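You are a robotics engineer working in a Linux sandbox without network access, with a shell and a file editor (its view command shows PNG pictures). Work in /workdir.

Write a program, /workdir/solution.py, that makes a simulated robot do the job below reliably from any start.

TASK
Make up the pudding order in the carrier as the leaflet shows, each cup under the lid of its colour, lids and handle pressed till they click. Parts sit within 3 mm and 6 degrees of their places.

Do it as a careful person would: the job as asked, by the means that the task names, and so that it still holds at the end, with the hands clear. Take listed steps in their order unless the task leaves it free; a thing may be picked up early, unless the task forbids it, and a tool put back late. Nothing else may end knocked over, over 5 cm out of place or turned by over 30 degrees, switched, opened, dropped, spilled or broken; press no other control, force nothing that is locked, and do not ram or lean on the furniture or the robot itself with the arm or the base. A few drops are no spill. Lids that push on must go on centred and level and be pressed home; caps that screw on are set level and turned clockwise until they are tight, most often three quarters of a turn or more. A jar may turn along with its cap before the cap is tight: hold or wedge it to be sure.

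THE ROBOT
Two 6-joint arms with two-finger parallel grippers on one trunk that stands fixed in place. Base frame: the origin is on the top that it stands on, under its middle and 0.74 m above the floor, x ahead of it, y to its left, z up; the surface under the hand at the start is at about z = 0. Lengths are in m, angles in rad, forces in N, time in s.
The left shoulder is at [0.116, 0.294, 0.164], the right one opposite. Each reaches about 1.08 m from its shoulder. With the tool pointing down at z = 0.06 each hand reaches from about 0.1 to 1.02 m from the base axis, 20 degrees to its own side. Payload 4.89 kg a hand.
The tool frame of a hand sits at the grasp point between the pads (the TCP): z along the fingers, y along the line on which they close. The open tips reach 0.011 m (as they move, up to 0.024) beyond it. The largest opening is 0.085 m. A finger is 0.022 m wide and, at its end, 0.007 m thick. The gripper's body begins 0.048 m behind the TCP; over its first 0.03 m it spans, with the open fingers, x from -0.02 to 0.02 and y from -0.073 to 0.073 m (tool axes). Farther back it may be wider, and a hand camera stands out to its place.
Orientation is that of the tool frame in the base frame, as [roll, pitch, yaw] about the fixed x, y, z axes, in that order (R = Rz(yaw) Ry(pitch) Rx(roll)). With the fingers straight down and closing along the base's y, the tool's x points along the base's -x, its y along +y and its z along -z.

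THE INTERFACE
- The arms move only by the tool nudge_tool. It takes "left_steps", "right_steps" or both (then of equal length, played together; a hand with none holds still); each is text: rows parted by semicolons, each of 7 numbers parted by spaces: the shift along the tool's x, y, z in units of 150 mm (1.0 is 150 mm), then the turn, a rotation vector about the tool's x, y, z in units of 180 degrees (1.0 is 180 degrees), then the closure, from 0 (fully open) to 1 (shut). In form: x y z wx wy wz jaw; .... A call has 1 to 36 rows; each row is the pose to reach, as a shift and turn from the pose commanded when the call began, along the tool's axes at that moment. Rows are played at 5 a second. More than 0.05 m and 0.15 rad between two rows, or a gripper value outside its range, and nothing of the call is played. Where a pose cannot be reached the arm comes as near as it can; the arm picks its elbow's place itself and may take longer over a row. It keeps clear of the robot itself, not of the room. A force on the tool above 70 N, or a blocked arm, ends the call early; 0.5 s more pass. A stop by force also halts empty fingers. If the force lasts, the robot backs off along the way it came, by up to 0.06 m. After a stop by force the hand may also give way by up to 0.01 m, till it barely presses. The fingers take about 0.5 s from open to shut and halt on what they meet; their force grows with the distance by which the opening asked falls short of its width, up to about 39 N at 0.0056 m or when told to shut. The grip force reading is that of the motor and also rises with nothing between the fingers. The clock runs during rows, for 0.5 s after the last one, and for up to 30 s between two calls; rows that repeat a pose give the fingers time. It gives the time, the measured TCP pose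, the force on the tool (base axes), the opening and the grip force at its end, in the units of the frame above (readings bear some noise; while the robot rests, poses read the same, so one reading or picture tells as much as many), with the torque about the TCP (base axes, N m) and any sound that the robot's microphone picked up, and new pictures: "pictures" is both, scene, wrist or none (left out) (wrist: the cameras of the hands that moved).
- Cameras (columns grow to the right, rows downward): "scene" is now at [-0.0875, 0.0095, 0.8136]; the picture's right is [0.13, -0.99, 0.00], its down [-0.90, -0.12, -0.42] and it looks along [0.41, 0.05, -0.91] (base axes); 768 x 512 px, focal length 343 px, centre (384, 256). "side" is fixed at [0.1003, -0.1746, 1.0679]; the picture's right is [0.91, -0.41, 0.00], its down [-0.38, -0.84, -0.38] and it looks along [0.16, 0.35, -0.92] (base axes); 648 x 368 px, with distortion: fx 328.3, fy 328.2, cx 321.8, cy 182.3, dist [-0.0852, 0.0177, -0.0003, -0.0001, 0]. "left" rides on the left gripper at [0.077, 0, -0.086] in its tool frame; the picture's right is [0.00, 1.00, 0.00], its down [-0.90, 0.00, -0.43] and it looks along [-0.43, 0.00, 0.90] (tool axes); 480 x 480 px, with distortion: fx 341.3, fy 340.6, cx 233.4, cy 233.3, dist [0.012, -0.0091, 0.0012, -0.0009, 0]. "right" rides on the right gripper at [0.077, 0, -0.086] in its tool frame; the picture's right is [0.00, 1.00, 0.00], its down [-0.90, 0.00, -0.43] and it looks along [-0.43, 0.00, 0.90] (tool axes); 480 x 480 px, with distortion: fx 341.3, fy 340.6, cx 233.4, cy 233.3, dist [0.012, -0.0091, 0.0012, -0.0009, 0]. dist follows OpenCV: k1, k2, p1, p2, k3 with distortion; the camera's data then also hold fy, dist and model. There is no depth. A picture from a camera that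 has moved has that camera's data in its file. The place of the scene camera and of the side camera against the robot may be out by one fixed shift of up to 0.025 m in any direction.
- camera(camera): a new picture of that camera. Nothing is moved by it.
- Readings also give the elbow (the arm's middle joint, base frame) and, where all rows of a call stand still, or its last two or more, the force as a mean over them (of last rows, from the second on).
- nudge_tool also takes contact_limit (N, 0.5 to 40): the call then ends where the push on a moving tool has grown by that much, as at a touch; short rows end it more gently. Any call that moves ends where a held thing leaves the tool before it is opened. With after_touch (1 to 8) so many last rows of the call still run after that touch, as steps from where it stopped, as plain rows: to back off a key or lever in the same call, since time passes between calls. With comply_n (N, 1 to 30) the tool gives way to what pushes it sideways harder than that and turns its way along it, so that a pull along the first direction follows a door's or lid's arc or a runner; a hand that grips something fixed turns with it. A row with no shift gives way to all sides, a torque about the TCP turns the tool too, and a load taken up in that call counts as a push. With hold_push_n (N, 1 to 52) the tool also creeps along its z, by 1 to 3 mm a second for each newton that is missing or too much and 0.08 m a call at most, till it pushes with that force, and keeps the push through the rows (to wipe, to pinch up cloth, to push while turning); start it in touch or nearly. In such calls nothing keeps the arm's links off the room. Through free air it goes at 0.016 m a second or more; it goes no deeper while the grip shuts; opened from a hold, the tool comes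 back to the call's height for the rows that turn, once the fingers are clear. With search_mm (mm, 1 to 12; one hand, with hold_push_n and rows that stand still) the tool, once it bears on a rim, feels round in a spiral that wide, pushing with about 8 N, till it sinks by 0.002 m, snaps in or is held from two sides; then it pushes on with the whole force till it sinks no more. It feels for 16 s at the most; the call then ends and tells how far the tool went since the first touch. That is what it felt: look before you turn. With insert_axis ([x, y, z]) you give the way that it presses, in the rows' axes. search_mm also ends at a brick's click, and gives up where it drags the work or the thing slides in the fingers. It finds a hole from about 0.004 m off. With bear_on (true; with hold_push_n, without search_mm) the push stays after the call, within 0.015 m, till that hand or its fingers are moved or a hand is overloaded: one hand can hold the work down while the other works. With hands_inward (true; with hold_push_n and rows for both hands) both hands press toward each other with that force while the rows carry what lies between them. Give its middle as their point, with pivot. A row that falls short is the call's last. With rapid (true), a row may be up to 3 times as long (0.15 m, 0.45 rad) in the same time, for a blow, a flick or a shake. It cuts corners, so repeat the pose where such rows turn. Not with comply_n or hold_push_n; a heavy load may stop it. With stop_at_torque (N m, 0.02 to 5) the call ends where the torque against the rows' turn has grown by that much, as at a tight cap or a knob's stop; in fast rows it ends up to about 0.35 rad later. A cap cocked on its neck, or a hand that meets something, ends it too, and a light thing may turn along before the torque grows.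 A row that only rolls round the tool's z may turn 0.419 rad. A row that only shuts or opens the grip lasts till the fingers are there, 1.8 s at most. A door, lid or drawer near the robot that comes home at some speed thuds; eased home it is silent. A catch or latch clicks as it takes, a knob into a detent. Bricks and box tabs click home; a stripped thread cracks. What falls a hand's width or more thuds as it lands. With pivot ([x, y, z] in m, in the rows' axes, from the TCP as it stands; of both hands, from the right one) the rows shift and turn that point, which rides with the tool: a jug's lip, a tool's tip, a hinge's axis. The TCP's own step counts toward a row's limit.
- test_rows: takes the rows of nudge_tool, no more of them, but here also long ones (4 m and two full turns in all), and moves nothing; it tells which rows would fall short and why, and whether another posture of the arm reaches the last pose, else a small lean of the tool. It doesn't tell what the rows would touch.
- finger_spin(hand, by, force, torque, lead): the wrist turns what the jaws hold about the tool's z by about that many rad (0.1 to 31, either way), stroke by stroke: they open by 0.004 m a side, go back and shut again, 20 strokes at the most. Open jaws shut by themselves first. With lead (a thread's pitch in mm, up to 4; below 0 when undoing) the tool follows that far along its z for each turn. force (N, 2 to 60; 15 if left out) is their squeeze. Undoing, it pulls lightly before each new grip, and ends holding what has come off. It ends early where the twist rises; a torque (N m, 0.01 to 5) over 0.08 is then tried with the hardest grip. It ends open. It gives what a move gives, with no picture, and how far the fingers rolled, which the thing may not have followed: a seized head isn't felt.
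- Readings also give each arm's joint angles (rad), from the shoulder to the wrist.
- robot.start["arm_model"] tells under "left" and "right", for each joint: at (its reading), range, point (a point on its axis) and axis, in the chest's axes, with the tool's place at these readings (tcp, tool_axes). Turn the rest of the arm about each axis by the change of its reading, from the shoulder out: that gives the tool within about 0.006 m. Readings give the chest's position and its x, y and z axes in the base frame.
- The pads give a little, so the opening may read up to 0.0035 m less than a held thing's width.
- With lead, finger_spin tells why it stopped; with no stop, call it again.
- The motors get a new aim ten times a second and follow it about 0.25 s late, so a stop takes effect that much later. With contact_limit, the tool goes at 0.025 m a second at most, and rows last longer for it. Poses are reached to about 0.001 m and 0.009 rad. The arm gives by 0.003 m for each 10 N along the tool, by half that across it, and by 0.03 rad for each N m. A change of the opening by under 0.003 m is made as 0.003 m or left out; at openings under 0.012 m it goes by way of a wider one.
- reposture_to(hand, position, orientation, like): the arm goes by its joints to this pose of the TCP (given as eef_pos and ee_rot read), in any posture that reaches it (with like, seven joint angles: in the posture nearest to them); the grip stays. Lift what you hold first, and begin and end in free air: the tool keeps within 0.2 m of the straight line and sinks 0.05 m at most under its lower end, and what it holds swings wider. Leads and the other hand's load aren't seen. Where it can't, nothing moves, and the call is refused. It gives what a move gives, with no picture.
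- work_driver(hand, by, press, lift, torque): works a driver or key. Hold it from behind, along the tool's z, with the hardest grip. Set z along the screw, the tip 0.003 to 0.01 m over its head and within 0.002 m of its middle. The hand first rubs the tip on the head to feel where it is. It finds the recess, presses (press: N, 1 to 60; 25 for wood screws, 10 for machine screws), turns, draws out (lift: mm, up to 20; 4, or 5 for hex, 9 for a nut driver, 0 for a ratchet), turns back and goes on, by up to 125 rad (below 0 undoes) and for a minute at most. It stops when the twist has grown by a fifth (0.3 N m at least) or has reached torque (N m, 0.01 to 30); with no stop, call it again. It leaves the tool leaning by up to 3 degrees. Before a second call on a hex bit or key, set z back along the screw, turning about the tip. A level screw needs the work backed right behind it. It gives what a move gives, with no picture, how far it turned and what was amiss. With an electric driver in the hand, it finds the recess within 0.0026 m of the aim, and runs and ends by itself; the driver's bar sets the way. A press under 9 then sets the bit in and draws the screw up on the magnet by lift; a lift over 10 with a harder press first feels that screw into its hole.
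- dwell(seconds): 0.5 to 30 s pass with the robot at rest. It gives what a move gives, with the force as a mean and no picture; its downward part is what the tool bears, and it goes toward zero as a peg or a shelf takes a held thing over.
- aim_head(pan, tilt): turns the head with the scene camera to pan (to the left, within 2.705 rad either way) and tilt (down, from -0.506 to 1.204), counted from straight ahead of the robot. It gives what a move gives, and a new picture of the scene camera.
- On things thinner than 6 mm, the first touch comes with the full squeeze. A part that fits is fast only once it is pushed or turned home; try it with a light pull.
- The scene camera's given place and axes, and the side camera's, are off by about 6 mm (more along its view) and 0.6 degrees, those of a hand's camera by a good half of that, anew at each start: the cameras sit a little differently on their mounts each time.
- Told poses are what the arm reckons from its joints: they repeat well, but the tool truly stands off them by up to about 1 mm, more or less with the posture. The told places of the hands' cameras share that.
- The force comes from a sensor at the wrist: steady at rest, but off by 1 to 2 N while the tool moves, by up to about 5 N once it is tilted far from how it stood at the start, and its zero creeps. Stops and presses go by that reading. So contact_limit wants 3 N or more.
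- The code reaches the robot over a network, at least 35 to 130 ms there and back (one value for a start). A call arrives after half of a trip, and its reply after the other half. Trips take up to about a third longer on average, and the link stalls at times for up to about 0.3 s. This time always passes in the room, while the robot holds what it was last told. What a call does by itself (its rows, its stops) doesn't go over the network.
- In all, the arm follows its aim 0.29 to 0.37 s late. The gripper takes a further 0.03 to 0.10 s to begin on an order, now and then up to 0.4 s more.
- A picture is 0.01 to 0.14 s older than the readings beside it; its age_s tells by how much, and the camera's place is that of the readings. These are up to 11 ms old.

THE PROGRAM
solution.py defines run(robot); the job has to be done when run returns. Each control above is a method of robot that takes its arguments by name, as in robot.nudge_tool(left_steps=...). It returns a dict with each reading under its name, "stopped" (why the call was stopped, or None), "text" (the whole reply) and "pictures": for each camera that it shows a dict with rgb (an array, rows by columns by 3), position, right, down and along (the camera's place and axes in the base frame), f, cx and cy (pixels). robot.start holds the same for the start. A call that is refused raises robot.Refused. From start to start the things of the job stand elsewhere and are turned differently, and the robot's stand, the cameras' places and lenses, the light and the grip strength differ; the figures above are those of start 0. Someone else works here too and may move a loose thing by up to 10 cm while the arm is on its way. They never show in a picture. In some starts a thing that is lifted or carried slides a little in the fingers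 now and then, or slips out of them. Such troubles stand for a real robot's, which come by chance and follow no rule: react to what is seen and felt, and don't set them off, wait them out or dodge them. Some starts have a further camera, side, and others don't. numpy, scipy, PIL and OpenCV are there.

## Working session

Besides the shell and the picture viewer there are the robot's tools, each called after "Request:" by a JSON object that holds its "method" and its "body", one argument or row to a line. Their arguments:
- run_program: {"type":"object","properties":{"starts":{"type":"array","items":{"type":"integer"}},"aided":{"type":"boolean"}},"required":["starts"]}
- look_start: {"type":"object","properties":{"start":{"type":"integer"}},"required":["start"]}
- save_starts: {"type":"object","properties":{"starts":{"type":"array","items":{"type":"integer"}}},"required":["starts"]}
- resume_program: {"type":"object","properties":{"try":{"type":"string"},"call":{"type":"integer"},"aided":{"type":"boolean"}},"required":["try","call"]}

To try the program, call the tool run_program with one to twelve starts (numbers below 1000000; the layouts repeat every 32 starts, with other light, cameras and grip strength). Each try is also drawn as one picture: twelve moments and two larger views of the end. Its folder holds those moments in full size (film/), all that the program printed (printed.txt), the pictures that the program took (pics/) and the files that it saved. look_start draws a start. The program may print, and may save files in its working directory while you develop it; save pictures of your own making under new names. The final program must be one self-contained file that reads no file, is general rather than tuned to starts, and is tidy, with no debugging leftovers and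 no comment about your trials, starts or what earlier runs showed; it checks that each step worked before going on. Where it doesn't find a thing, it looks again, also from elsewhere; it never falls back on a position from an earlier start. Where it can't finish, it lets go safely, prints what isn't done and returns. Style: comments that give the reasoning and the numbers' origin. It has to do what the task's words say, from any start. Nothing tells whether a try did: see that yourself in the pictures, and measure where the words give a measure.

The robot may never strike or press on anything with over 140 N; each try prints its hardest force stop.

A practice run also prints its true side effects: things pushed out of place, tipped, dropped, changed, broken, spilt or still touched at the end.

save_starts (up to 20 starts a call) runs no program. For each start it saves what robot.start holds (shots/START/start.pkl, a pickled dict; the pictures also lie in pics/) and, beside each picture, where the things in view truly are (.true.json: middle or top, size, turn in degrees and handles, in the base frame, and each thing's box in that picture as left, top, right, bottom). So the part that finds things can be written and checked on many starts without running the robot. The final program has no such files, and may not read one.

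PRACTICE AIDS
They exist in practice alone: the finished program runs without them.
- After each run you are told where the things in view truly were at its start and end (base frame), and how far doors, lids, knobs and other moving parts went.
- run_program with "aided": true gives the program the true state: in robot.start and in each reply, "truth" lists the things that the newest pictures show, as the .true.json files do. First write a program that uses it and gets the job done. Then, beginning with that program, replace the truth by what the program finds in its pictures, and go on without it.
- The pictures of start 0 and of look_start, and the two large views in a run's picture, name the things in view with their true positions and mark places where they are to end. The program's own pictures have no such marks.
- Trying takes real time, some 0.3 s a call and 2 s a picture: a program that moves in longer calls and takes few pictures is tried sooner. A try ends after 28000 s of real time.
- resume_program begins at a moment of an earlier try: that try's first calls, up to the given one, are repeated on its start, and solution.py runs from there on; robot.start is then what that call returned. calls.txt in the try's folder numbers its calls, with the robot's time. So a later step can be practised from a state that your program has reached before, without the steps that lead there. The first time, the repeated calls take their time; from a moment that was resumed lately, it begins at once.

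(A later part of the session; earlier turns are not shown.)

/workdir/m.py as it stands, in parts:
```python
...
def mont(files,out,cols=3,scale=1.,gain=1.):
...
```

View /workdir/v/m.png

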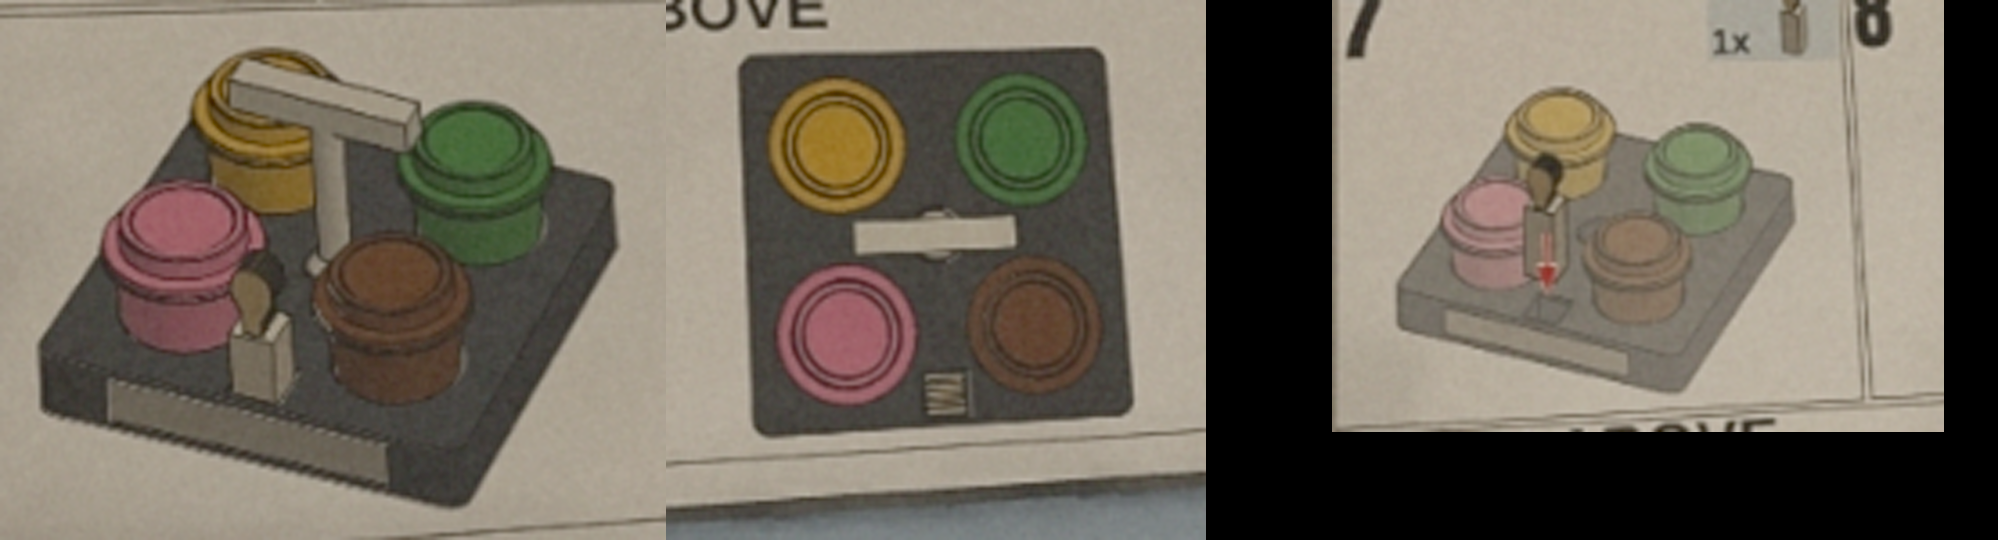

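View /workdir/v/m2.png

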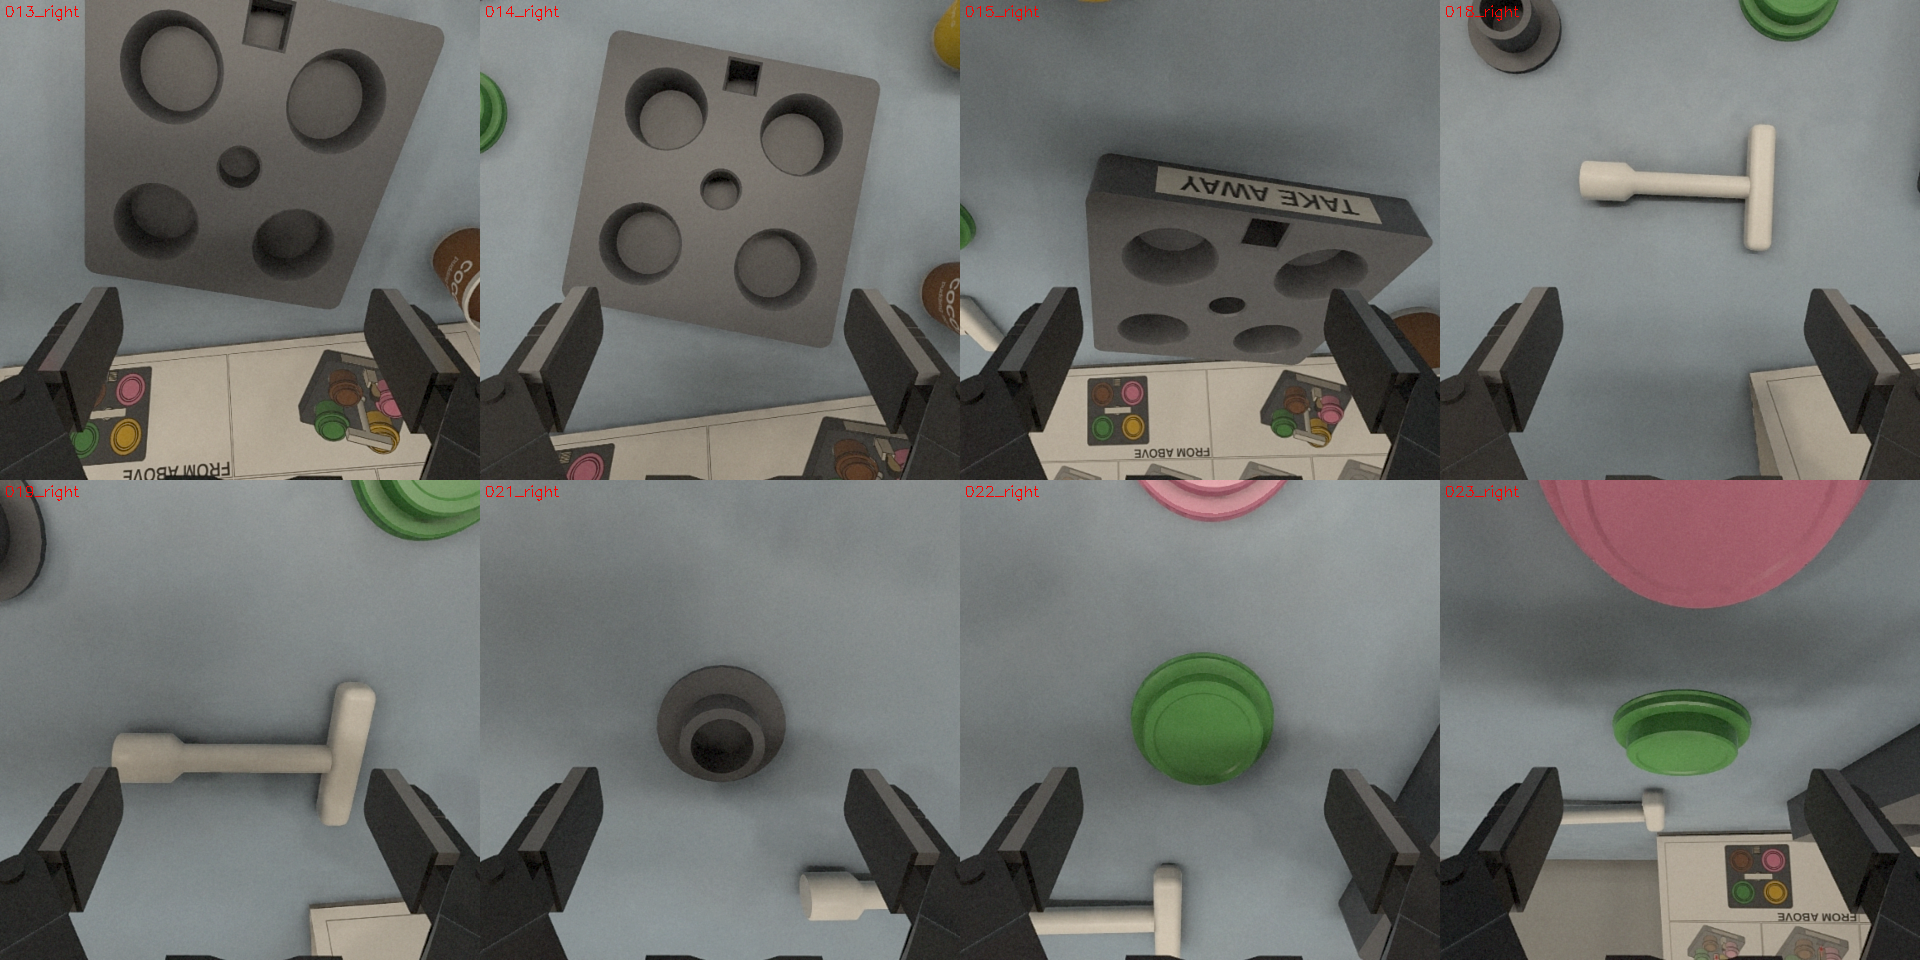

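View /workdir/v/m3.png

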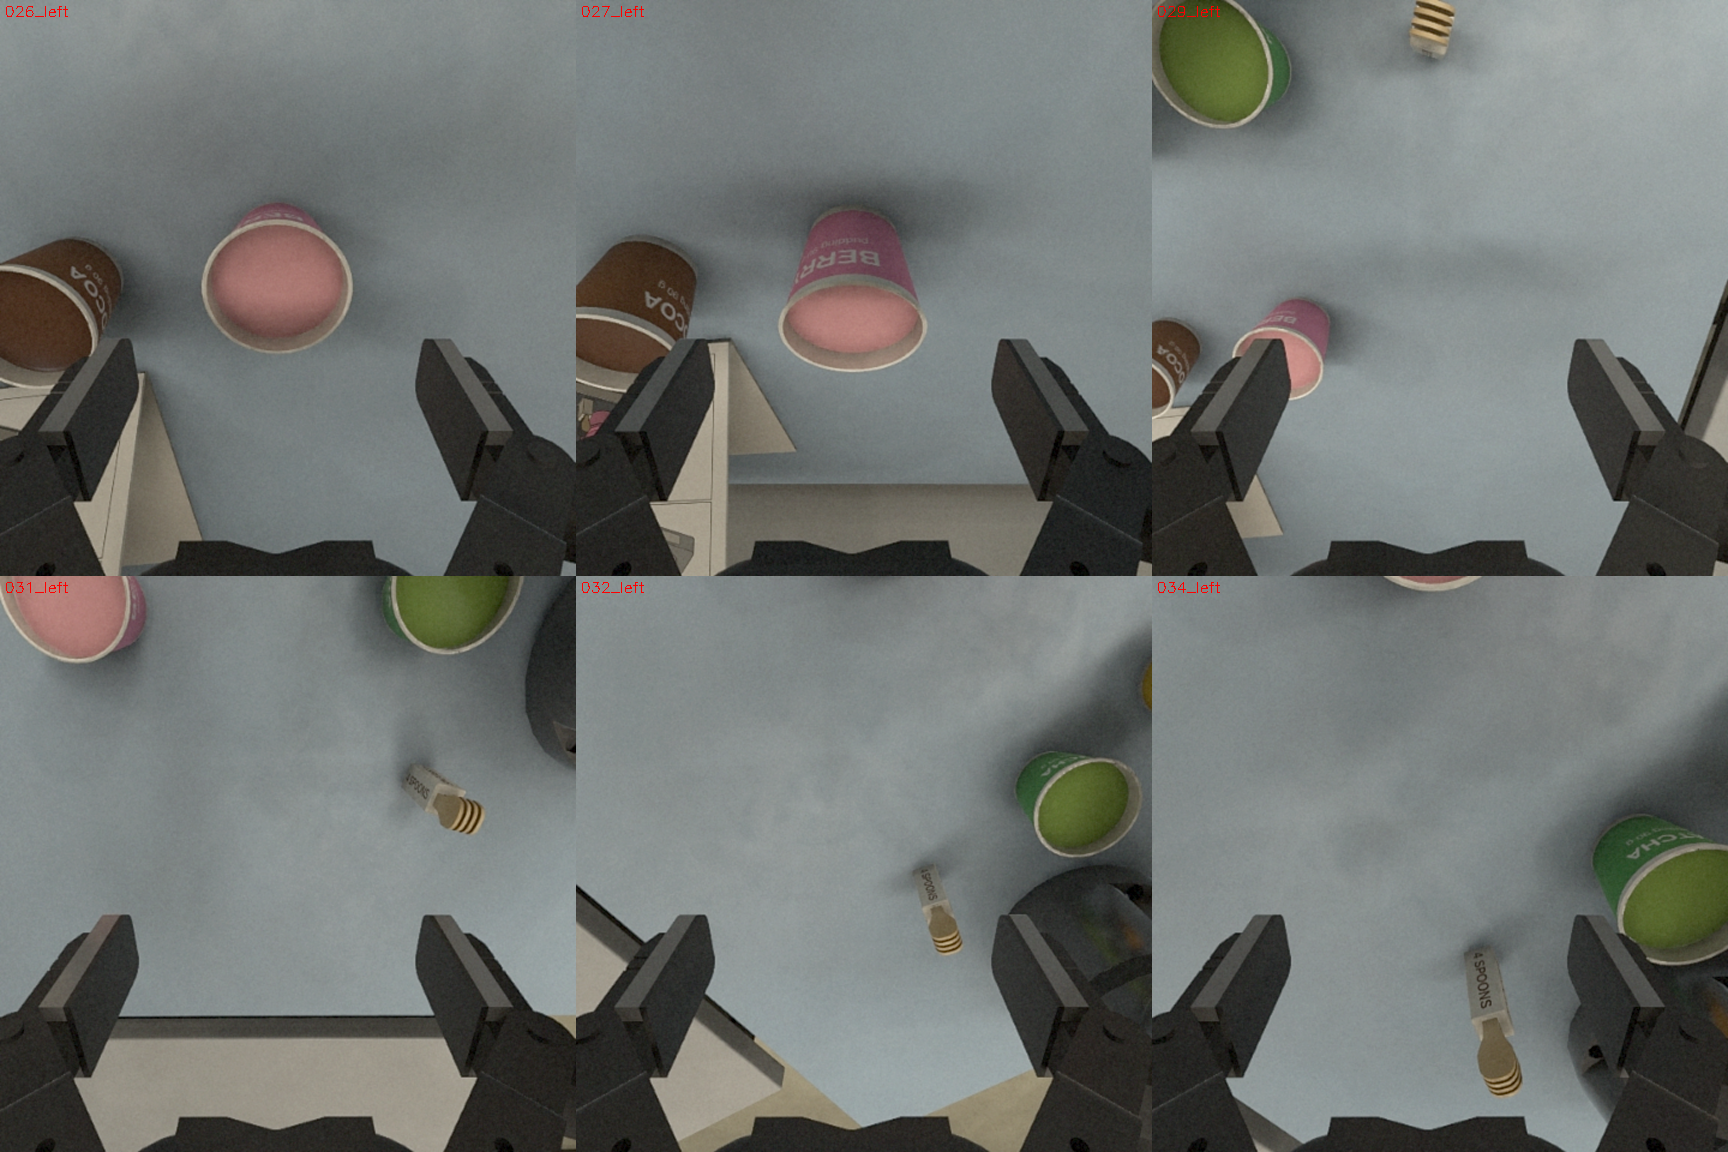

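```bash
cd /workdir; cat > g.py <<'E'
import json,cv2,numpy as np
def load(f):
    d=json.load(open(f+'.json')); d['rgb']=cv2.imread(f+'.png')[:,:,::-1].copy()
    for k in('position','right','down','along'): d[k]=np.array(d[k])
    return d
def proj(d,P):
    Q=(P-d['position'])@np.array([d['right'],d['down'],d['along']]).T
    x=Q[...,0]/Q[...,2];y=Q[...,1]/Q[...,2]
    k1,k2,p1,p2,k3=d.get('dist',[0]*5);r=x*x+y*y;s=1+r*(k1+r*(k2+r*k3))
    return np.stack([d['cx']+d['f']*(x*s+2*p1*x*y+p2*(r+2*x*x)),d['cy']+d.get('fy',d['f'])*(y*s+p1*(r+2*y*y)+2*p2*x*y)],-1)
def ortho(d,o,ex,ey,half,res=.00025,grid=.01,gain=1.4):
    a=np.arange(-half,half+res/2,res);X,Y=np.meshgrid(a,-a)
    uv=proj(d,np.array(o)+X[...,None]*np.array(ex)+Y[...,None]*np.array(ey)).astype(np.float32)
    im=cv2.remap(d['rgb'][:,:,::-1].copy(),uv[...,0],uv[...,1],cv2.INTER_CUBIC)
    im=(255*(im/255.)**(1/gain)).astype(np.uint8)
    o=im.copy();n=len(a)//2;k=int(round(grid/res))
    for i in range(n%k,len(a),k):
        c=(0,0,255) if i==n else (255,255,0)
        o[i,:]=c;o[:,i]=c
    return cv2.addWeighted(im,.75,o,.25,0)
def ax(yaw):
    y=np.radians(yaw);return [np.cos(y),np.sin(y),0],[-np.sin(y),np.cos(y),0]
E
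python3 -c "
import g,m,numpy as np
P='runs/004_start0/pics/'
a=g.ortho(g.load(P+'014_right'),[.342,.109,.03],*g.ax(-101),.1)
b=g.ortho(g.load(P+'018_right'),[.413,-.156,.011],*g.ax(0),.1)
m.mont([a,b],'v/m.png',2)
"
```

```text
(no output)
```

View /workdir/v/m.png

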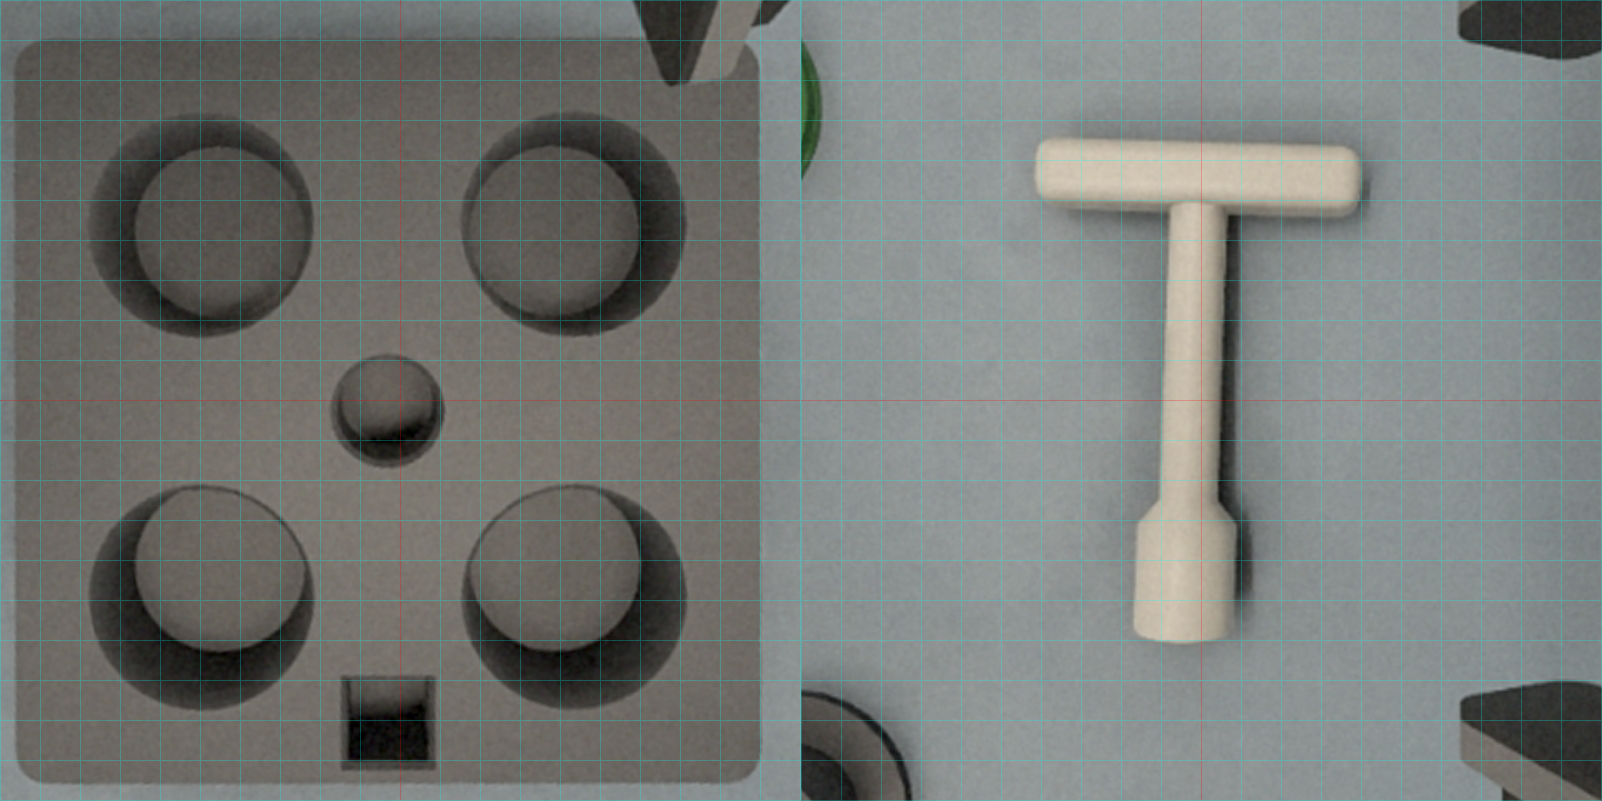

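```bash
cd /workdir; cat > explib.py <<'E'
import numpy as np, pickle
from scipy.spatial.transform import Rotation as Rot
np.set_printoptions(precision=4,suppress=True,linewidth=160)
def down(yaw,tilt=0.):
    return Rot.from_euler('z',yaw)*Rot.from_euler('y',np.pi)*Rot.from_euler('y',tilt)
class A:
    def __init__(s,robot):
        s.r=robot; s.st=robot.start; s.log=[]
        s.cmd={h:s.pose(h) for h in('left','right')}
        s.jaw={h:(0. if s.st[h+'_gripper_width']>.084 else 1-(s.st[h+'_gripper_width']-.002)/.085) for h in('left','right')}
    def pose(s,h): return np.array(s.st[h+'_eef_pos']),Rot.from_euler('xyz',s.st[h+'_ee_rot'])
    def show(s,h,tag=''):
        st=s.st
        extra={k:v for k,v in st.items() if not k.startswith(('left_','right_','chest','head','text','pictures','truth','time','stopped','left j','right j','arm_model'))}
        print('%6.1f'%st['time'],tag,h,'cmd',s.cmd[h][0],'pos',st[h+'_eef_pos'],'rot',st[h+'_ee_rot'],'F',st[h+'_force'],'M',st[h+'_moment'],'w',st[h+'_gripper_width'],'g',st[h+'_grasp_force'],st['stopped'] or '',extra or '')
    def go(s,h,p=None,R=None,jaw=None,pic=None,step=.035,hold=1,tag='',**k):
        p=s.cmd[h][0] if p is None else np.array(p,float)
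        R=s.cmd[h][1] if R is None else R
        if jaw is not None: s.jaw[h]=jaw
        while True:
            p0,R0=s.cmd[h]
            d=R0.inv().apply(p-p0); w=(R0.inv()*R).as_rotvec()
            n=int(max(np.linalg.norm(d)/step,np.linalg.norm(w)/.13))+1
            m=min(n,36-hold)
            rows=[list(d*(i+1)/n/.15)+list(w*(i+1)/n/np.pi)+[s.jaw[h]] for i in range(m)]
            rows+=[rows[-1]]*hold
            kw={h+'_steps':';'.join(' '.join('%.5f'%x for x in r) for r in rows)}
            if pic and m==n: kw['pictures']=pic
            s.st=s.r.nudge_tool(**kw,**k)
            s.cmd[h]=(p0+R0.apply(d*m/n),R0*Rot.from_rotvec(w*m/n))
            if s.st['stopped'] or 'hold_push_n' in k or 'comply_n' in k: s.cmd[h]=s.pose(h)
            if m==n or s.st['stopped']: break
        s.show(h,tag)
        if pic: s.log.append(s.st)
        return s.st
    def by(s,h,d,**k): return s.go(h,s.cmd[h][0]+np.array(d),**k)
    def dwell(s,h,t=.5):
        s.st=s.r.dwell(seconds=t); s.show(h,'dwell')
    def truth(s,*names):
        for t in s.st.get('truth',[]):
            if any(n in t['name'] for n in names): print('     TRUE',t['name'],t['centre'],t['yaw'],t['tilt'],t['foot_top_z'])
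def place(T,x,y):
    c=T['cup carrier'];a=np.radians(c['yaw'])
    return np.array(c['centre'][:2])+np.array([x*np.cos(a)-y*np.sin(a),x*np.sin(a)+y*np.cos(a)])
E
cat > e1.py <<'E'
def run(robot):
    a=A(robot)
    T={t['name']:t for t in robot.start['truth']}
    a.go('right',[.40,-0.3,.3],down(0))
    h='left'
    a.go(h,[.30,.22,.27],down(0),hold=0); a.dwell(h); a.dwell(h); a.dwell(h,2)
    a.go(h,[.24,.16,.15],down(0),hold=3); a.dwell(h)
    a.go(h,[.16,.1,.05],down(0))
    for j in (0,.2,.35,.5,.8,1):
        a.go(h,[.16,.1,.035],jaw=j,hold=3)
        r=a.go(h,[.16,.1,.0],contact_limit=4,step=.003,hold=0)
        if j==0: print(r['text'])
        a.dwell(h)
    a.go(h,[.16,.1,.15],jaw=0)
    for name,lid,w in (('berry','pink',(-.046,-.046)),):
        c=T[name+' pudding cup']['centre']
        a.go(h,[c[0],c[1],.13],down(0),pic='wrist')
        a.go(h,[c[0],c[1],.058],pic='wrist')
        for j in (.2,.24,.28,.32,.36):
            a.go(h,jaw=j,hold=2)
        a.by(h,[0,0,.06],pic='wrist',step=.02);a.truth(name)
        p=place(T,*w)
        a.go(h,[*p,.118],pic='wrist');a.truth(name)
        a.go(h,[*p,.05],contact_limit=4,step=.004,hold=0,pic='wrist');a.truth(name)
        a.dwell(h)
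        a.go(h,jaw=.1,hold=2)
        a.by(h,[0,0,.08],pic='both');a.truth(name,'carrier')
    a.go(h,[.35,.35,.25],down(0))
    h='right'
    c=T['brown pudding lid']['centre']
    a.go(h,[c[0],c[1],.12],down(0),pic='wrist',jaw=.15)
    a.go(h,[c[0],c[1],.03],pic='wrist')
    for j in (.3,.34,.38,.42,.46):
        a.go(h,jaw=j,hold=2)
    a.by(h,[0,0,.09],pic='wrist',step=.02);a.truth('brown')
    a.go(h,[*p,.12],pic='wrist');a.truth('brown')
    r=a.go(h,[*p,.07],contact_limit=4,step=.004,hold=0,pic='wrist');a.truth('brown')
    a.dwell(h)
    for i in range(12):
        r=a.by(h,[0,0,-.0015],hold=2)
        if abs(r['right_force'][2])>45: break
    print(r['text'])
    a.go(h,pic='both');a.truth('brown','berry')
    a.by(h,[0,0,.003])
    a.go(h,jaw=.1,hold=2)
    a.by(h,[0,0,.08],pic='both');a.truth('brown','berry','carrier')
    pickle.dump(a.log,open('log.pkl','wb'))
E
cat explib.py e1.py > solution.py
```

```text
(no output)
```

Request:
{"method": "run_program", "body": {
  "starts": [12],
  "aided": true
}}

```text
start 12: the program ran to its end; ended at 108 s after 68 calls; force stops 0; side effects: none; picture: runs/005_start12/film.png
truly, at the start (base frame, m): cup carrier middle [0.321, 0.02, 0.015], turned -85.0 degrees; mango pudding cup middle [0.145, 0.218, 0.03], turned 50.0 degrees; matcha pudding cup middle [0.39, 0.352, 0.03], turned -158.0 degrees; berry pudding cup middle [0.382, 0.194, 0.03], turned -9.0 degrees; cocoa pudding cup middle [0.377, 0.479, 0.03], turned -115.0 degrees; spoon pack middle [0.332, 0.284, 0.044], turned -99.0 degrees; yellow pudding lid middle [0.429, -0.28, 0.008], turned -63.0 degrees; green pudding lid middle [0.205, -0.155, 0.008], turned -16.0 degrees; pink pudding lid middle [0.138, -0.295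, 0.008], turned -34.0 degrees; brown pudding lid middle [0.389, -0.164, 0.008], turned 70.0 degrees; carrier handle middle [0.254, -0.391, 0.011], turned 21.0 degrees; order leaflet middle [0.627, -0.011, 0.133], turned -92.0 degrees
truly, at the end (base frame, m): cup carrier middle [0.321, 0.02, 0.015], turned -85.0 degrees; mango pudding cup middle [0.207, 0.279, 0.03], turned 49.0 degrees; matcha pudding cup middle [0.39, 0.352, 0.03], turned -158.0 degrees; berry pudding cup middle [0.272, 0.062, 0.034], turned -9.0 degrees; cocoa pudding cup middle [0.377, 0.479, 0.03], turned -115.0 degrees; spoon pack middle [0.332, 0.284, 0.044], turned -99.0 degrees; yellow pudding lid middle [0.429, -0.28, 0.008], turned -63.0 degrees; green pudding lid middle [0.205, -0.155, 0.008], turned -16.0 degrees; pink pudding lid middle [0.138, -0.295, 0.008], turned -34.0 degrees; brown pudding lid middle [0.272, 0.062, 0.068], turned 70.0 degrees; carrier handle middle [0.254, -0.391, 0.011], turned 21.0 degrees; order leaflet middle [0.627, -0.011, 0.133], turned -92.0 degrees
3] rot [3.138, 0.004, -3.14] F [-0.9, -2.0, 22.8] M [-0.03, 0.03, -0.03] w 0.0524 g 21.7  
  99.5  right cmd [0.2702 0.0615 0.0767] pos [0.2708, 0.0617, 0.0864] rot [3.138, 0.002, -3.14] F [-1.4, -2.4, 24.9] M [-0.09, 0.06, -0.03] w 0.0524 g 21.4  
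 100.8  right cmd [0.2702 0.0615 0.0752] pos [0.2708, 0.0618, 0.0863] rot [3.138, 0.002, -3.14] F [-1.9, -3.0, 27.8] M [-0.1, 0.07, -0.03] w 0.0524 g 21.3  
 102.0  right cmd [0.2702 0.0615 0.0737] pos [0.2708, 0.0619, 0.0862] rot [3.14, 0.004, -3.14] F [-2.5, -4.0, 32.6] M [-0.13, 0.11, -0.03] w 0.0524 g 21.1  
time: 102.0
left_eef_pos: [0.3505, 0.3497, 0.2505]
left_ee_rot: [-3.141, -0.004, -3.142]
left_force: [-1.3, -0.4, 0.2]
left_mean force: [-1.07, -0.41, 0.24]
left_moment: [0.08, -0.2, -0.02]
left_gripper_width: 0.0768
left_grasp_force: 0.2
left_joint angles: [-0.227, -0.55, 0.0, 2.206, 1.651, 1.571, -0.227]
left_elbow: [-0.155, 0.3629, 0.5259]
right_eef_pos: [0.2708, 0.0619, 0.0862]
right_ee_rot: [3.14, 0.004, -3.14]
right_force: [-2.5, -4.0, 32.6]
right_mean force: [-2.5, -4.03, 32.51]
right_moment: [-0.13, 0.11, -0.03]
right_gripper_width: 0.0524
right_grasp_force: 21.1
right_joint angles: [0.901, 0.248, 0.0, 2.007, 2.26, 1.571, 0.899]
right_elbow: [0.1189, -0.3341, 0.5757]
right joints allow a turn about the tool's z of: [2.094, -3.84]
chest position: [0.0, -0.0001, 0.1641]
chest axes: [[1.0, 0.0, 0.0003], [0.0, 1.0, 0.0001], [-0.0003, -0.0001, 1.0]]
head pan, tilt: [0.031, 1.152]
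 103.1  right cmd [0.2702 0.0615 0.0737] pos [0.2708, 0.0619, 0.0862] rot [3.138, 0.004, -3.14] F [-2.7, -4.1, 32.8] M [-0.12, 0.1, -0.02] w 0.0524 g 20.7  
     TRUE berry pudding cup [0.272, 0.062, 0.034] -10.0 0 [0.004, 0.064]
     TRUE brown pudding lid [0.272, 0.062, 0.068] 70.0 0 [0.06, 0.076]
 104.2  right cmd [0.2702 0.0615 0.0767] pos [0.2707, 0.0619, 0.0862] rot [3.138, 0.004, -3.14] F [-1.3, -2.6, 25.7] M [-0.06, 0.09, -0.02] w 0.0524 g 21.7  
 106.5  right cmd [0.2702 0.0615 0.0767] pos [0.2707, 0.0619, 0.0863] rot [3.14, 0.002, -3.14] F [0.3, -0.2, 0.3] M [0.05, 0.05, 0.0] w 0.0772 g 0.1  
 108.0  right cmd [0.2702 0.0615 0.1567] pos [0.2703, 0.0609, 0.157] rot [3.14, 0.004, -3.14] F [0.1, -0.2, -0.1] M [0.02, 0.01, -0.02] w 0.0772 g 0.1  
     TRUE cup carrier [0.321, 0.02, 0.015] -85.0 0 [0.0, 0.03]
     TRUE berry pudding cup [0.272, 0.062, 0.034] -9.0 0 [0.004, 0.064]
     TRUE brown pudding lid [0.272, 0.062, 0.068] 70.0 0 [0.06, 0.076]
     TRUE carrier handle [0.254, -0.391, 0.011] 21.0 92 [-0.004, 0.025]
```

```bash
cd /workdir; grep -v '^left_\|^right_\|^chest\|^head' runs/005_start12/printed.txt | sed 's/rot \[[^]]*\]//; s/  */ /g' | cut -c1-250
```

```text
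 2.5 right cmd [ 0.4 -0.3 0.3] pos [0.3996, -0.3007, 0.2998] F [0.1, 0.0, 0.2] M [0.01, 0.01, -0.01] w 0.0853 g 0.0 
 4.5 left cmd [0.3 0.22 0.27] pos [0.2997, 0.2198, 0.2701] F [0.0, 0.1, 0.3] M [-0.01, 0.0, 0.01] w 0.0853 g 0.0 
 5.6 dwell left cmd [0.3 0.22 0.27] pos [0.3001, 0.2195, 0.2699] F [0.2, 0.3, -0.4] M [-0.03, 0.04, 0.0] w 0.0853 g 0.0 
 6.7 dwell left cmd [0.3 0.22 0.27] pos [0.3001, 0.2195, 0.2699] F [0.2, 0.3, 0.2] M [-0.02, 0.03, -0.01] w 0.0853 g 0.1 
 9.3 dwell left cmd [0.3 0.22 0.27] pos [0.3001, 0.2195, 0.2699] F [0.3, 0.0, -0.1] M [0.02, 0.03, 0.0] w 0.0853 g 0.1 
 11.5 left cmd [0.24 0.16 0.15] pos [0.2403, 0.1599, 0.1502] F [-0.3, 0.5, 1.2] M [-0.07, -0.03, -0.01] w 0.0853 g 0.2 
 12.6 dwell left cmd [0.24 0.16 0.15] pos [0.2403, 0.1599, 0.1502] F [-0.5, 0.6, 1.1] M [-0.09, -0.06, 0.01] w 0.0853 g 0.1 
 14.5 left cmd [0.16 0.1 0.05] pos [0.16, 0.0997, 0.0501] F [0.1, 0.4, 1.5] M [-0.03, 0.02, 0.0] w 0.0853 g 0.1 
 15.9 left cmd [0.16 0.1 0.035] pos [0.1601, 0.0994, 0.035] F [-0.4, 0.4, 1.0] M [-0.05, -0.07, 0.02] w 0.0853 g 0.0 
 18.6 left cmd [0.1604 0.0993 0.0108] pos [0.1604, 0.0993, 0.0108] F [-0.5, -0.4, 1.1] M [0.04, -0.11, 0.0] w 0.0853 g 0.3 stopped in row 11 (left hand): the force on the tool changed by as much as was asked; the commanded pose now lies on the row's 
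time: 18.6
left joints allow a turn about the tool's z of: [3.84, -2.094]
stopped in row 11 (left hand): the force on the tool changed by as much as was asked; the commanded pose now lies on the row's line, as far along as the tool got
 19.7 dwell left cmd [0.1604 0.0993 0.0108] pos [0.1603, 0.0994, 0.0108] F [-0.9, 0.0, 1.0] M [-0.01, -0.13, 0.01] w 0.0853 g 0.1 
 21.2 left cmd [0.16 0.1 0.035] pos [0.1597, 0.1004, 0.0352] F [-0.4, 0.7, 0.2] M [-0.11, -0.06, -0.01] w 0.068 g 0.1 
 23.5 left cmd [0.1599 0.1001 0.0169] pos [0.1599, 0.1001, 0.0169] F [-0.8, 0.6, 1.6] M [-0.06, -0.13, -0.01] w 0.068 g 0.2 stopped in row 9 (left hand): the force on the tool changed by as much as was asked; the commanded pose now lies on the row's 
 24.6 dwell left cmd [0.1599 0.1001 0.0169] pos [0.1599, 0.1001, 0.0169] F [-0.9, 0.9, 1.3] M [-0.11, -0.1, 0.01] w 0.068 g 0.1 
 26.0 left cmd [0.16 0.1 0.035] pos [0.1595, 0.1003, 0.0352] F [-0.1, -0.1, 0.7] M [0.01, -0.01, -0.02] w 0.056 g 0.0 
 28.1 left cmd [0.1596 0.1 0.0199] pos [0.1596, 0.1, 0.0199] F [-0.3, 0.4, 1.7] M [-0.04, -0.04, 0.0] w 0.056 g 0.1 stopped in row 7 (left hand): the force on the tool changed by as much as was asked; the commanded pose now lies on the row's line, as
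 29.2 dwell left cmd [0.1596 0.1 0.0199] pos [0.1596, 0.1, 0.0199] F [-0.5, 0.2, 1.6] M [-0.03, -0.08, 0.02] w 0.056 g 0.1 
 30.6 left cmd [0.16 0.1 0.035] pos [0.1605, 0.1003, 0.0349] F [-0.5, 0.5, 0.6] M [-0.07, -0.07, -0.03] w 0.042 g 0.0 
 32.5 left cmd [0.1603 0.1004 0.0223] pos [0.1603, 0.1004, 0.0223] F [-0.5, -0.1, 1.7] M [0.01, -0.07, 0.01] w 0.042 g 0.0 stopped in row 7 (left hand): the force on the tool changed by as much as was asked; the commanded pose now lies on the row's l
 33.6 dwell left cmd [0.1603 0.1004 0.0223] pos [0.1603, 0.1003, 0.0223] F [-1.0, 0.0, 0.8] M [0.01, -0.12, 0.02] w 0.042 g 0.1 
 35.0 left cmd [0.16 0.1 0.035] pos [0.1606, 0.1005, 0.035] F [-0.4, 0.6, 0.0] M [-0.08, -0.05, 0.0] w 0.0172 g 0.1 
 36.8 left cmd [0.1599 0.0999 0.0245] pos [0.1599, 0.0999, 0.0245] F [-0.8, 0.0, 2.0] M [0.01, -0.12, -0.01] w 0.0172 g 0.0 stopped in row 6 (left hand): the force on the tool changed by as much as was asked; the commanded pose now lies on the row's 
 37.9 dwell left cmd [0.1599 0.0999 0.0245] pos [0.1599, 0.0999, 0.0245] F [-1.0, 0.1, 1.8] M [-0.01, -0.13, 0.0] w 0.0172 g 0.0 
 39.4 left cmd [0.16 0.1 0.035] pos [0.1597, 0.1003, 0.0347] F [-0.9, -0.1, 0.6] M [0.02, -0.14, -0.01] w 0.0 g 26.6 
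 41.2 left cmd [0.1598 0.1001 0.0241] pos [0.1598, 0.1001, 0.0241] F [-0.5, 0.3, 1.9] M [-0.03, -0.06, 0.0] w 0.0 g 26.6 stopped in row 6 (left hand): the force on the tool changed by as much as was asked; the commanded pose now lies on the row's lin
 42.3 dwell left cmd [0.1598 0.1001 0.0241] pos [0.1598, 0.1001, 0.0241] F [-0.3, 0.2, 0.9] M [-0.02, -0.03, 0.01] w 0.0 g 26.8 
 43.9 left cmd [0.16 0.1 0.15] pos [0.16, 0.1003, 0.1499] F [-0.5, 0.6, 0.9] M [-0.08, -0.06, -0.02] w 0.0848 g 0.1 
 46.2 left cmd [0.382 0.194 0.13 ] pos [0.3826, 0.1944, 0.1301] F [-0.9, 0.3, 1.0] M [-0.06, -0.13, -0.01] w 0.0848 g 0.0 
 47.7 left cmd [0.382 0.194 0.058] pos [0.3819, 0.194, 0.0582] F [-0.4, 0.4, 1.0] M [-0.06, -0.06, 0.0] w 0.0848 g 0.0 
 49.1 left cmd [0.382 0.194 0.058] pos [0.3819, 0.194, 0.0582] F [-0.5, 0.0, 1.1] M [0.01, -0.06, 0.01] w 0.068 g 0.1 
 50.4 left cmd [0.382 0.194 0.058] pos [0.3819, 0.194, 0.0582] F [-0.2, 0.3, 1.2] M [-0.03, -0.02, 0.01] w 0.0648 g 0.0 
 51.7 left cmd [0.382 0.194 0.058] pos [0.3819, 0.194, 0.0581] F [-0.1, 0.3, 1.1] M [-0.04, -0.01, 0.01] w 0.062 g 0.1 
 53.0 left cmd [0.382 0.194 0.058] pos [0.3818, 0.194, 0.0584] F [-0.7, 0.4, 1.6] M [-0.05, -0.1, 0.01] w 0.0608 g 20.4 
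 54.2 left cmd [0.382 0.194 0.058] pos [0.3818, 0.194, 0.0584] F [-0.4, 0.0, 1.2] M [-0.05, -0.04, 0.01] w 0.0608 g 20.6 
 55.9 left cmd [0.382 0.194 0.118] pos [0.3824, 0.1942, 0.1184] F [-0.5, 0.3, -0.8] M [-0.03, -0.08, -0.03] w 0.0608 g 20.7 
 TRUE berry pudding cup [0.382, 0.194, 0.09] -9.0 0 [0.06, 0.12]
 57.8 left cmd [0.2712 0.0618 0.118 ] pos [0.2709, 0.0614, 0.1173] F [0.0, 0.2, -0.2] M [-0.02, 0.02, 0.0] w 0.0608 g 20.5 
 TRUE berry pudding cup [0.271, 0.061, 0.089] -9.0 0 [0.059, 0.119]
 61.6 left cmd [0.2715 0.0611 0.0619] pos [0.2715, 0.0611, 0.0619] F [-0.1, 0.0, 1.3] M [-0.03, -0.07, 0.0] w 0.0608 g 20.5 stopped in row 16 (left hand): the force on the tool changed by as much as was asked; the commanded pose now lies on the row's
 TRUE berry pudding cup [0.272, 0.061, 0.034] -10.0 0 [0.004, 0.064]
 62.7 dwell left cmd [0.2715 0.0611 0.0619] pos [0.2714, 0.0612, 0.0619] F [-0.7, -0.3, 0.8] M [0.02, -0.12, -0.01] w 0.0608 g 20.0 
 64.2 left cmd [0.2715 0.0611 0.0619] pos [0.2714, 0.0622, 0.0615] F [-0.1, 0.4, 1.3] M [-0.05, -0.02, -0.02] w 0.0768 g 0.1 
 65.6 left cmd [0.2715 0.0611 0.1419] pos [0.2713, 0.0613, 0.1424] F [-0.4, 0.7, 0.5] M [-0.08, -0.06, -0.03] w 0.0768 g 0.0 
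 TRUE cup carrier [0.321, 0.02, 0.015] -85.0 0 [0.0, 0.03]
 TRUE berry pudding cup [0.272, 0.061, 0.034] -10.0 0 [0.004, 0.064]
 TRUE carrier handle [0.254, -0.391, 0.011] 21.0 92 [-0.004, 0.025]
 68.5 left cmd [0.35 0.35 0.25] pos [0.3506, 0.3498, 0.2504] F [-1.1, -0.1, 0.4] M [0.03, -0.17, -0.01] w 0.0768 g 0.0 
 70.8 right cmd [ 0.389 -0.164 0.12 ] pos [0.388, -0.1643, 0.1204] F [-0.1, -0.2, 0.2] M [0.03, -0.02, -0.01] w 0.0721 g 0.1 
 72.3 right cmd [ 0.389 -0.164 0.03 ] pos [0.3883, -0.1641, 0.0303] F [-0.2, -0.2, 0.4] M [0.03, -0.03, 0.0] w 0.0721 g 0.1 
 73.8 right cmd [ 0.389 -0.164 0.03 ] pos [0.3882, -0.1642, 0.0303] F [-0.1, -0.2, 0.5] M [0.02, -0.01, -0.02] w 0.06 g 0.0 
 75.0 right cmd [ 0.389 -0.164 0.03 ] pos [0.3883, -0.1642, 0.0303] F [0.1, 0.0, 0.2] M [0.0, 0.01, -0.02] w 0.056 g 0.0 
 76.3 right cmd [ 0.389 -0.164 0.03 ] pos [0.3883, -0.1642, 0.0303] F [-0.1, -0.3, 0.5] M [0.03, -0.01, -0.01] w 0.0532 g 0.1 
 77.6 right cmd [ 0.389 -0.164 0.03 ] pos [0.3883, -0.1642, 0.0305] F [0.0, -0.3, 0.7] M [0.04, 0.01, -0.01] w 0.0524 g 20.5 
 78.9 right cmd [ 0.389 -0.164 0.03 ] pos [0.3883, -0.1642, 0.0305] F [0.0, 0.1, 0.6] M [0.0, -0.01, -0.01] w 0.0524 g 20.4 
 80.7 right cmd [ 0.389 -0.164 0.12 ] pos [0.3885, -0.1646, 0.1199] F [-0.6, 0.0, -0.2] M [-0.01, -0.08, -0.01] w 0.0524 g 20.4 
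 TRUE brown pudding lid [0.39, -0.165, 0.098] 70.0 0 [0.089, 0.106]
 83.2 right cmd [0.2712 0.0618 0.12 ] pos [0.2697, 0.0613, 0.1203] F [0.0, -0.5, 0.0] M [0.07, 0.0, -0.02] w 0.0524 g 20.7 
 TRUE brown pudding lid [0.271, 0.061, 0.098] 70.0 0 [0.09, 0.106]
 85.7 right cmd [0.2702 0.0615 0.0917] pos [0.2702, 0.0615, 0.0917] F [0.5, -0.2, 1.9] M [0.05, 0.05, -0.01] w 0.0524 g 20.7 stopped in row 10 (right hand): the force on the tool changed by as much as was asked; the commanded pose now lies on the row
 TRUE brown pudding lid [0.271, 0.062, 0.069] 70.0 0 [0.061, 0.077]
 86.8 dwell right cmd [0.2702 0.0615 0.0917] pos [0.2702, 0.0615, 0.0917] F [0.3, 0.0, 1.3] M [0.01, 0.04, -0.01] w 0.0524 g 20.2 
 88.1 right cmd [0.2702 0.0615 0.0902] pos [0.2703, 0.0616, 0.0916] F [-0.1, -0.9, 5.7] M [0.02, 0.03, -0.01] w 0.0524 g 21.0 
 89.3 right cmd [0.2702 0.0615 0.0887] pos [0.2706, 0.0613, 0.0916] F [-0.2, 0.0, 7.7] M [0.05, 0.06, -0.01] w 0.0524 g 20.2 
 90.6 right cmd [0.2702 0.0615 0.0872] pos [0.2711, 0.0616, 0.0916] F [-0.9, -1.3, 10.4] M [-0.03, 0.06, 0.0] w 0.0524 g 20.6 
 91.9 right cmd [0.2702 0.0615 0.0857] pos [0.2709, 0.062, 0.0915] F [-0.3, -2.5, 15.1] M [-0.06, 0.05, -0.01] w 0.0524 g 20.5 
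 93.2 right cmd [0.2702 0.0615 0.0842] pos [0.2708, 0.0615, 0.0907] F [-2.7, -1.9, 15.9] M [-0.09, 0.09, -0.02] w 0.0524 g 20.9 {'heard': 'snap'}
 94.4 right cmd [0.2702 0.0615 0.0827] pos [0.2707, 0.0618, 0.0907] F [-3.7, -4.3, 21.2] M [-0.13, 0.07, -0.03] w 0.0524 g 21.5 
 95.7 right cmd [0.2702 0.0615 0.0812] pos [0.2708, 0.0617, 0.0903] F [-3.5, -2.4, 22.1] M [-0.08, 0.1, -0.01] w 0.0524 g 20.4 
 97.0 right cmd [0.2702 0.0615 0.0797] pos [0.2711, 0.0618, 0.0888] F [-3.2, -2.5, 22.5] M [-0.01, 0.1, -0.03] w 0.0524 g 21.4 
 98.2 right cmd [0.2702 0.0615 0.0782] pos [0.271, 0.062, 0.0873] F [-0.9, -2.0, 22.8] M [-0.03, 0.03, -0.03] w 0.0524 g 21.7 
 99.5 right cmd [0.2702 0.0615 0.0767] pos [0.2708, 0.0617, 0.0864] F [-1.4, -2.4, 24.9] M [-0.09, 0.06, -0.03] w 0.0524 g 21.4 
 100.8 right cmd [0.2702 0.0615 0.0752] pos [0.2708, 0.0618, 0.0863] F [-1.9, -3.0, 27.8] M [-0.1, 0.07, -0.03] w 0.0524 g 21.3 
 102.0 right cmd [0.2702 0.0615 0.0737] pos [0.2708, 0.0619, 0.0862] F [-2.5, -4.0, 32.6] M [-0.13, 0.11, -0.03] w 0.0524 g 21.1 
time: 102.0
right joints allow a turn about the tool's z of: [2.094, -3.84]
 103.1 right cmd [0.2702 0.0615 0.0737] pos [0.2708, 0.0619, 0.0862] F [-2.7, -4.1, 32.8] M [-0.12, 0.1, -0.02] w 0.0524 g 20.7 
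 TRUE berry pudding cup [0.272, 0.062, 0.034] -10.0 0 [0.004, 0.064]
 TRUE brown pudding lid [0.272, 0.062, 0.068] 70.0 0 [0.06, 0.076]
 104.2 right cmd [0.2702 0.0615 0.0767] pos [0.2707, 0.0619, 0.0862] F [-1.3, -2.6, 25.7] M [-0.06, 0.09, -0.02] w 0.0524 g 21.7 
 106.5 right cmd [0.2702 0.0615 0.0767] pos [0.2707, 0.0619, 0.0863] F [0.3, -0.2, 0.3] M [0.05, 0.05, 0.0] w 0.0772 g 0.1 
 108.0 right cmd [0.2702 0.0615 0.1567] pos [0.2703, 0.0609, 0.157] F [0.1, -0.2, -0.1] M [0.02, 0.01, -0.02] w 0.0772 g 0.1 
 TRUE cup carrier [0.321, 0.02, 0.015] -85.0 0 [0.0, 0.03]
 TRUE berry pudding cup [0.272, 0.062, 0.034] -9.0 0 [0.004, 0.064]
 TRUE brown pudding lid [0.272, 0.062, 0.068] 70.0 0 [0.06, 0.076]
 TRUE carrier handle [0.254, -0.391, 0.011] 21.0 92 [-0.004, 0.025]
```

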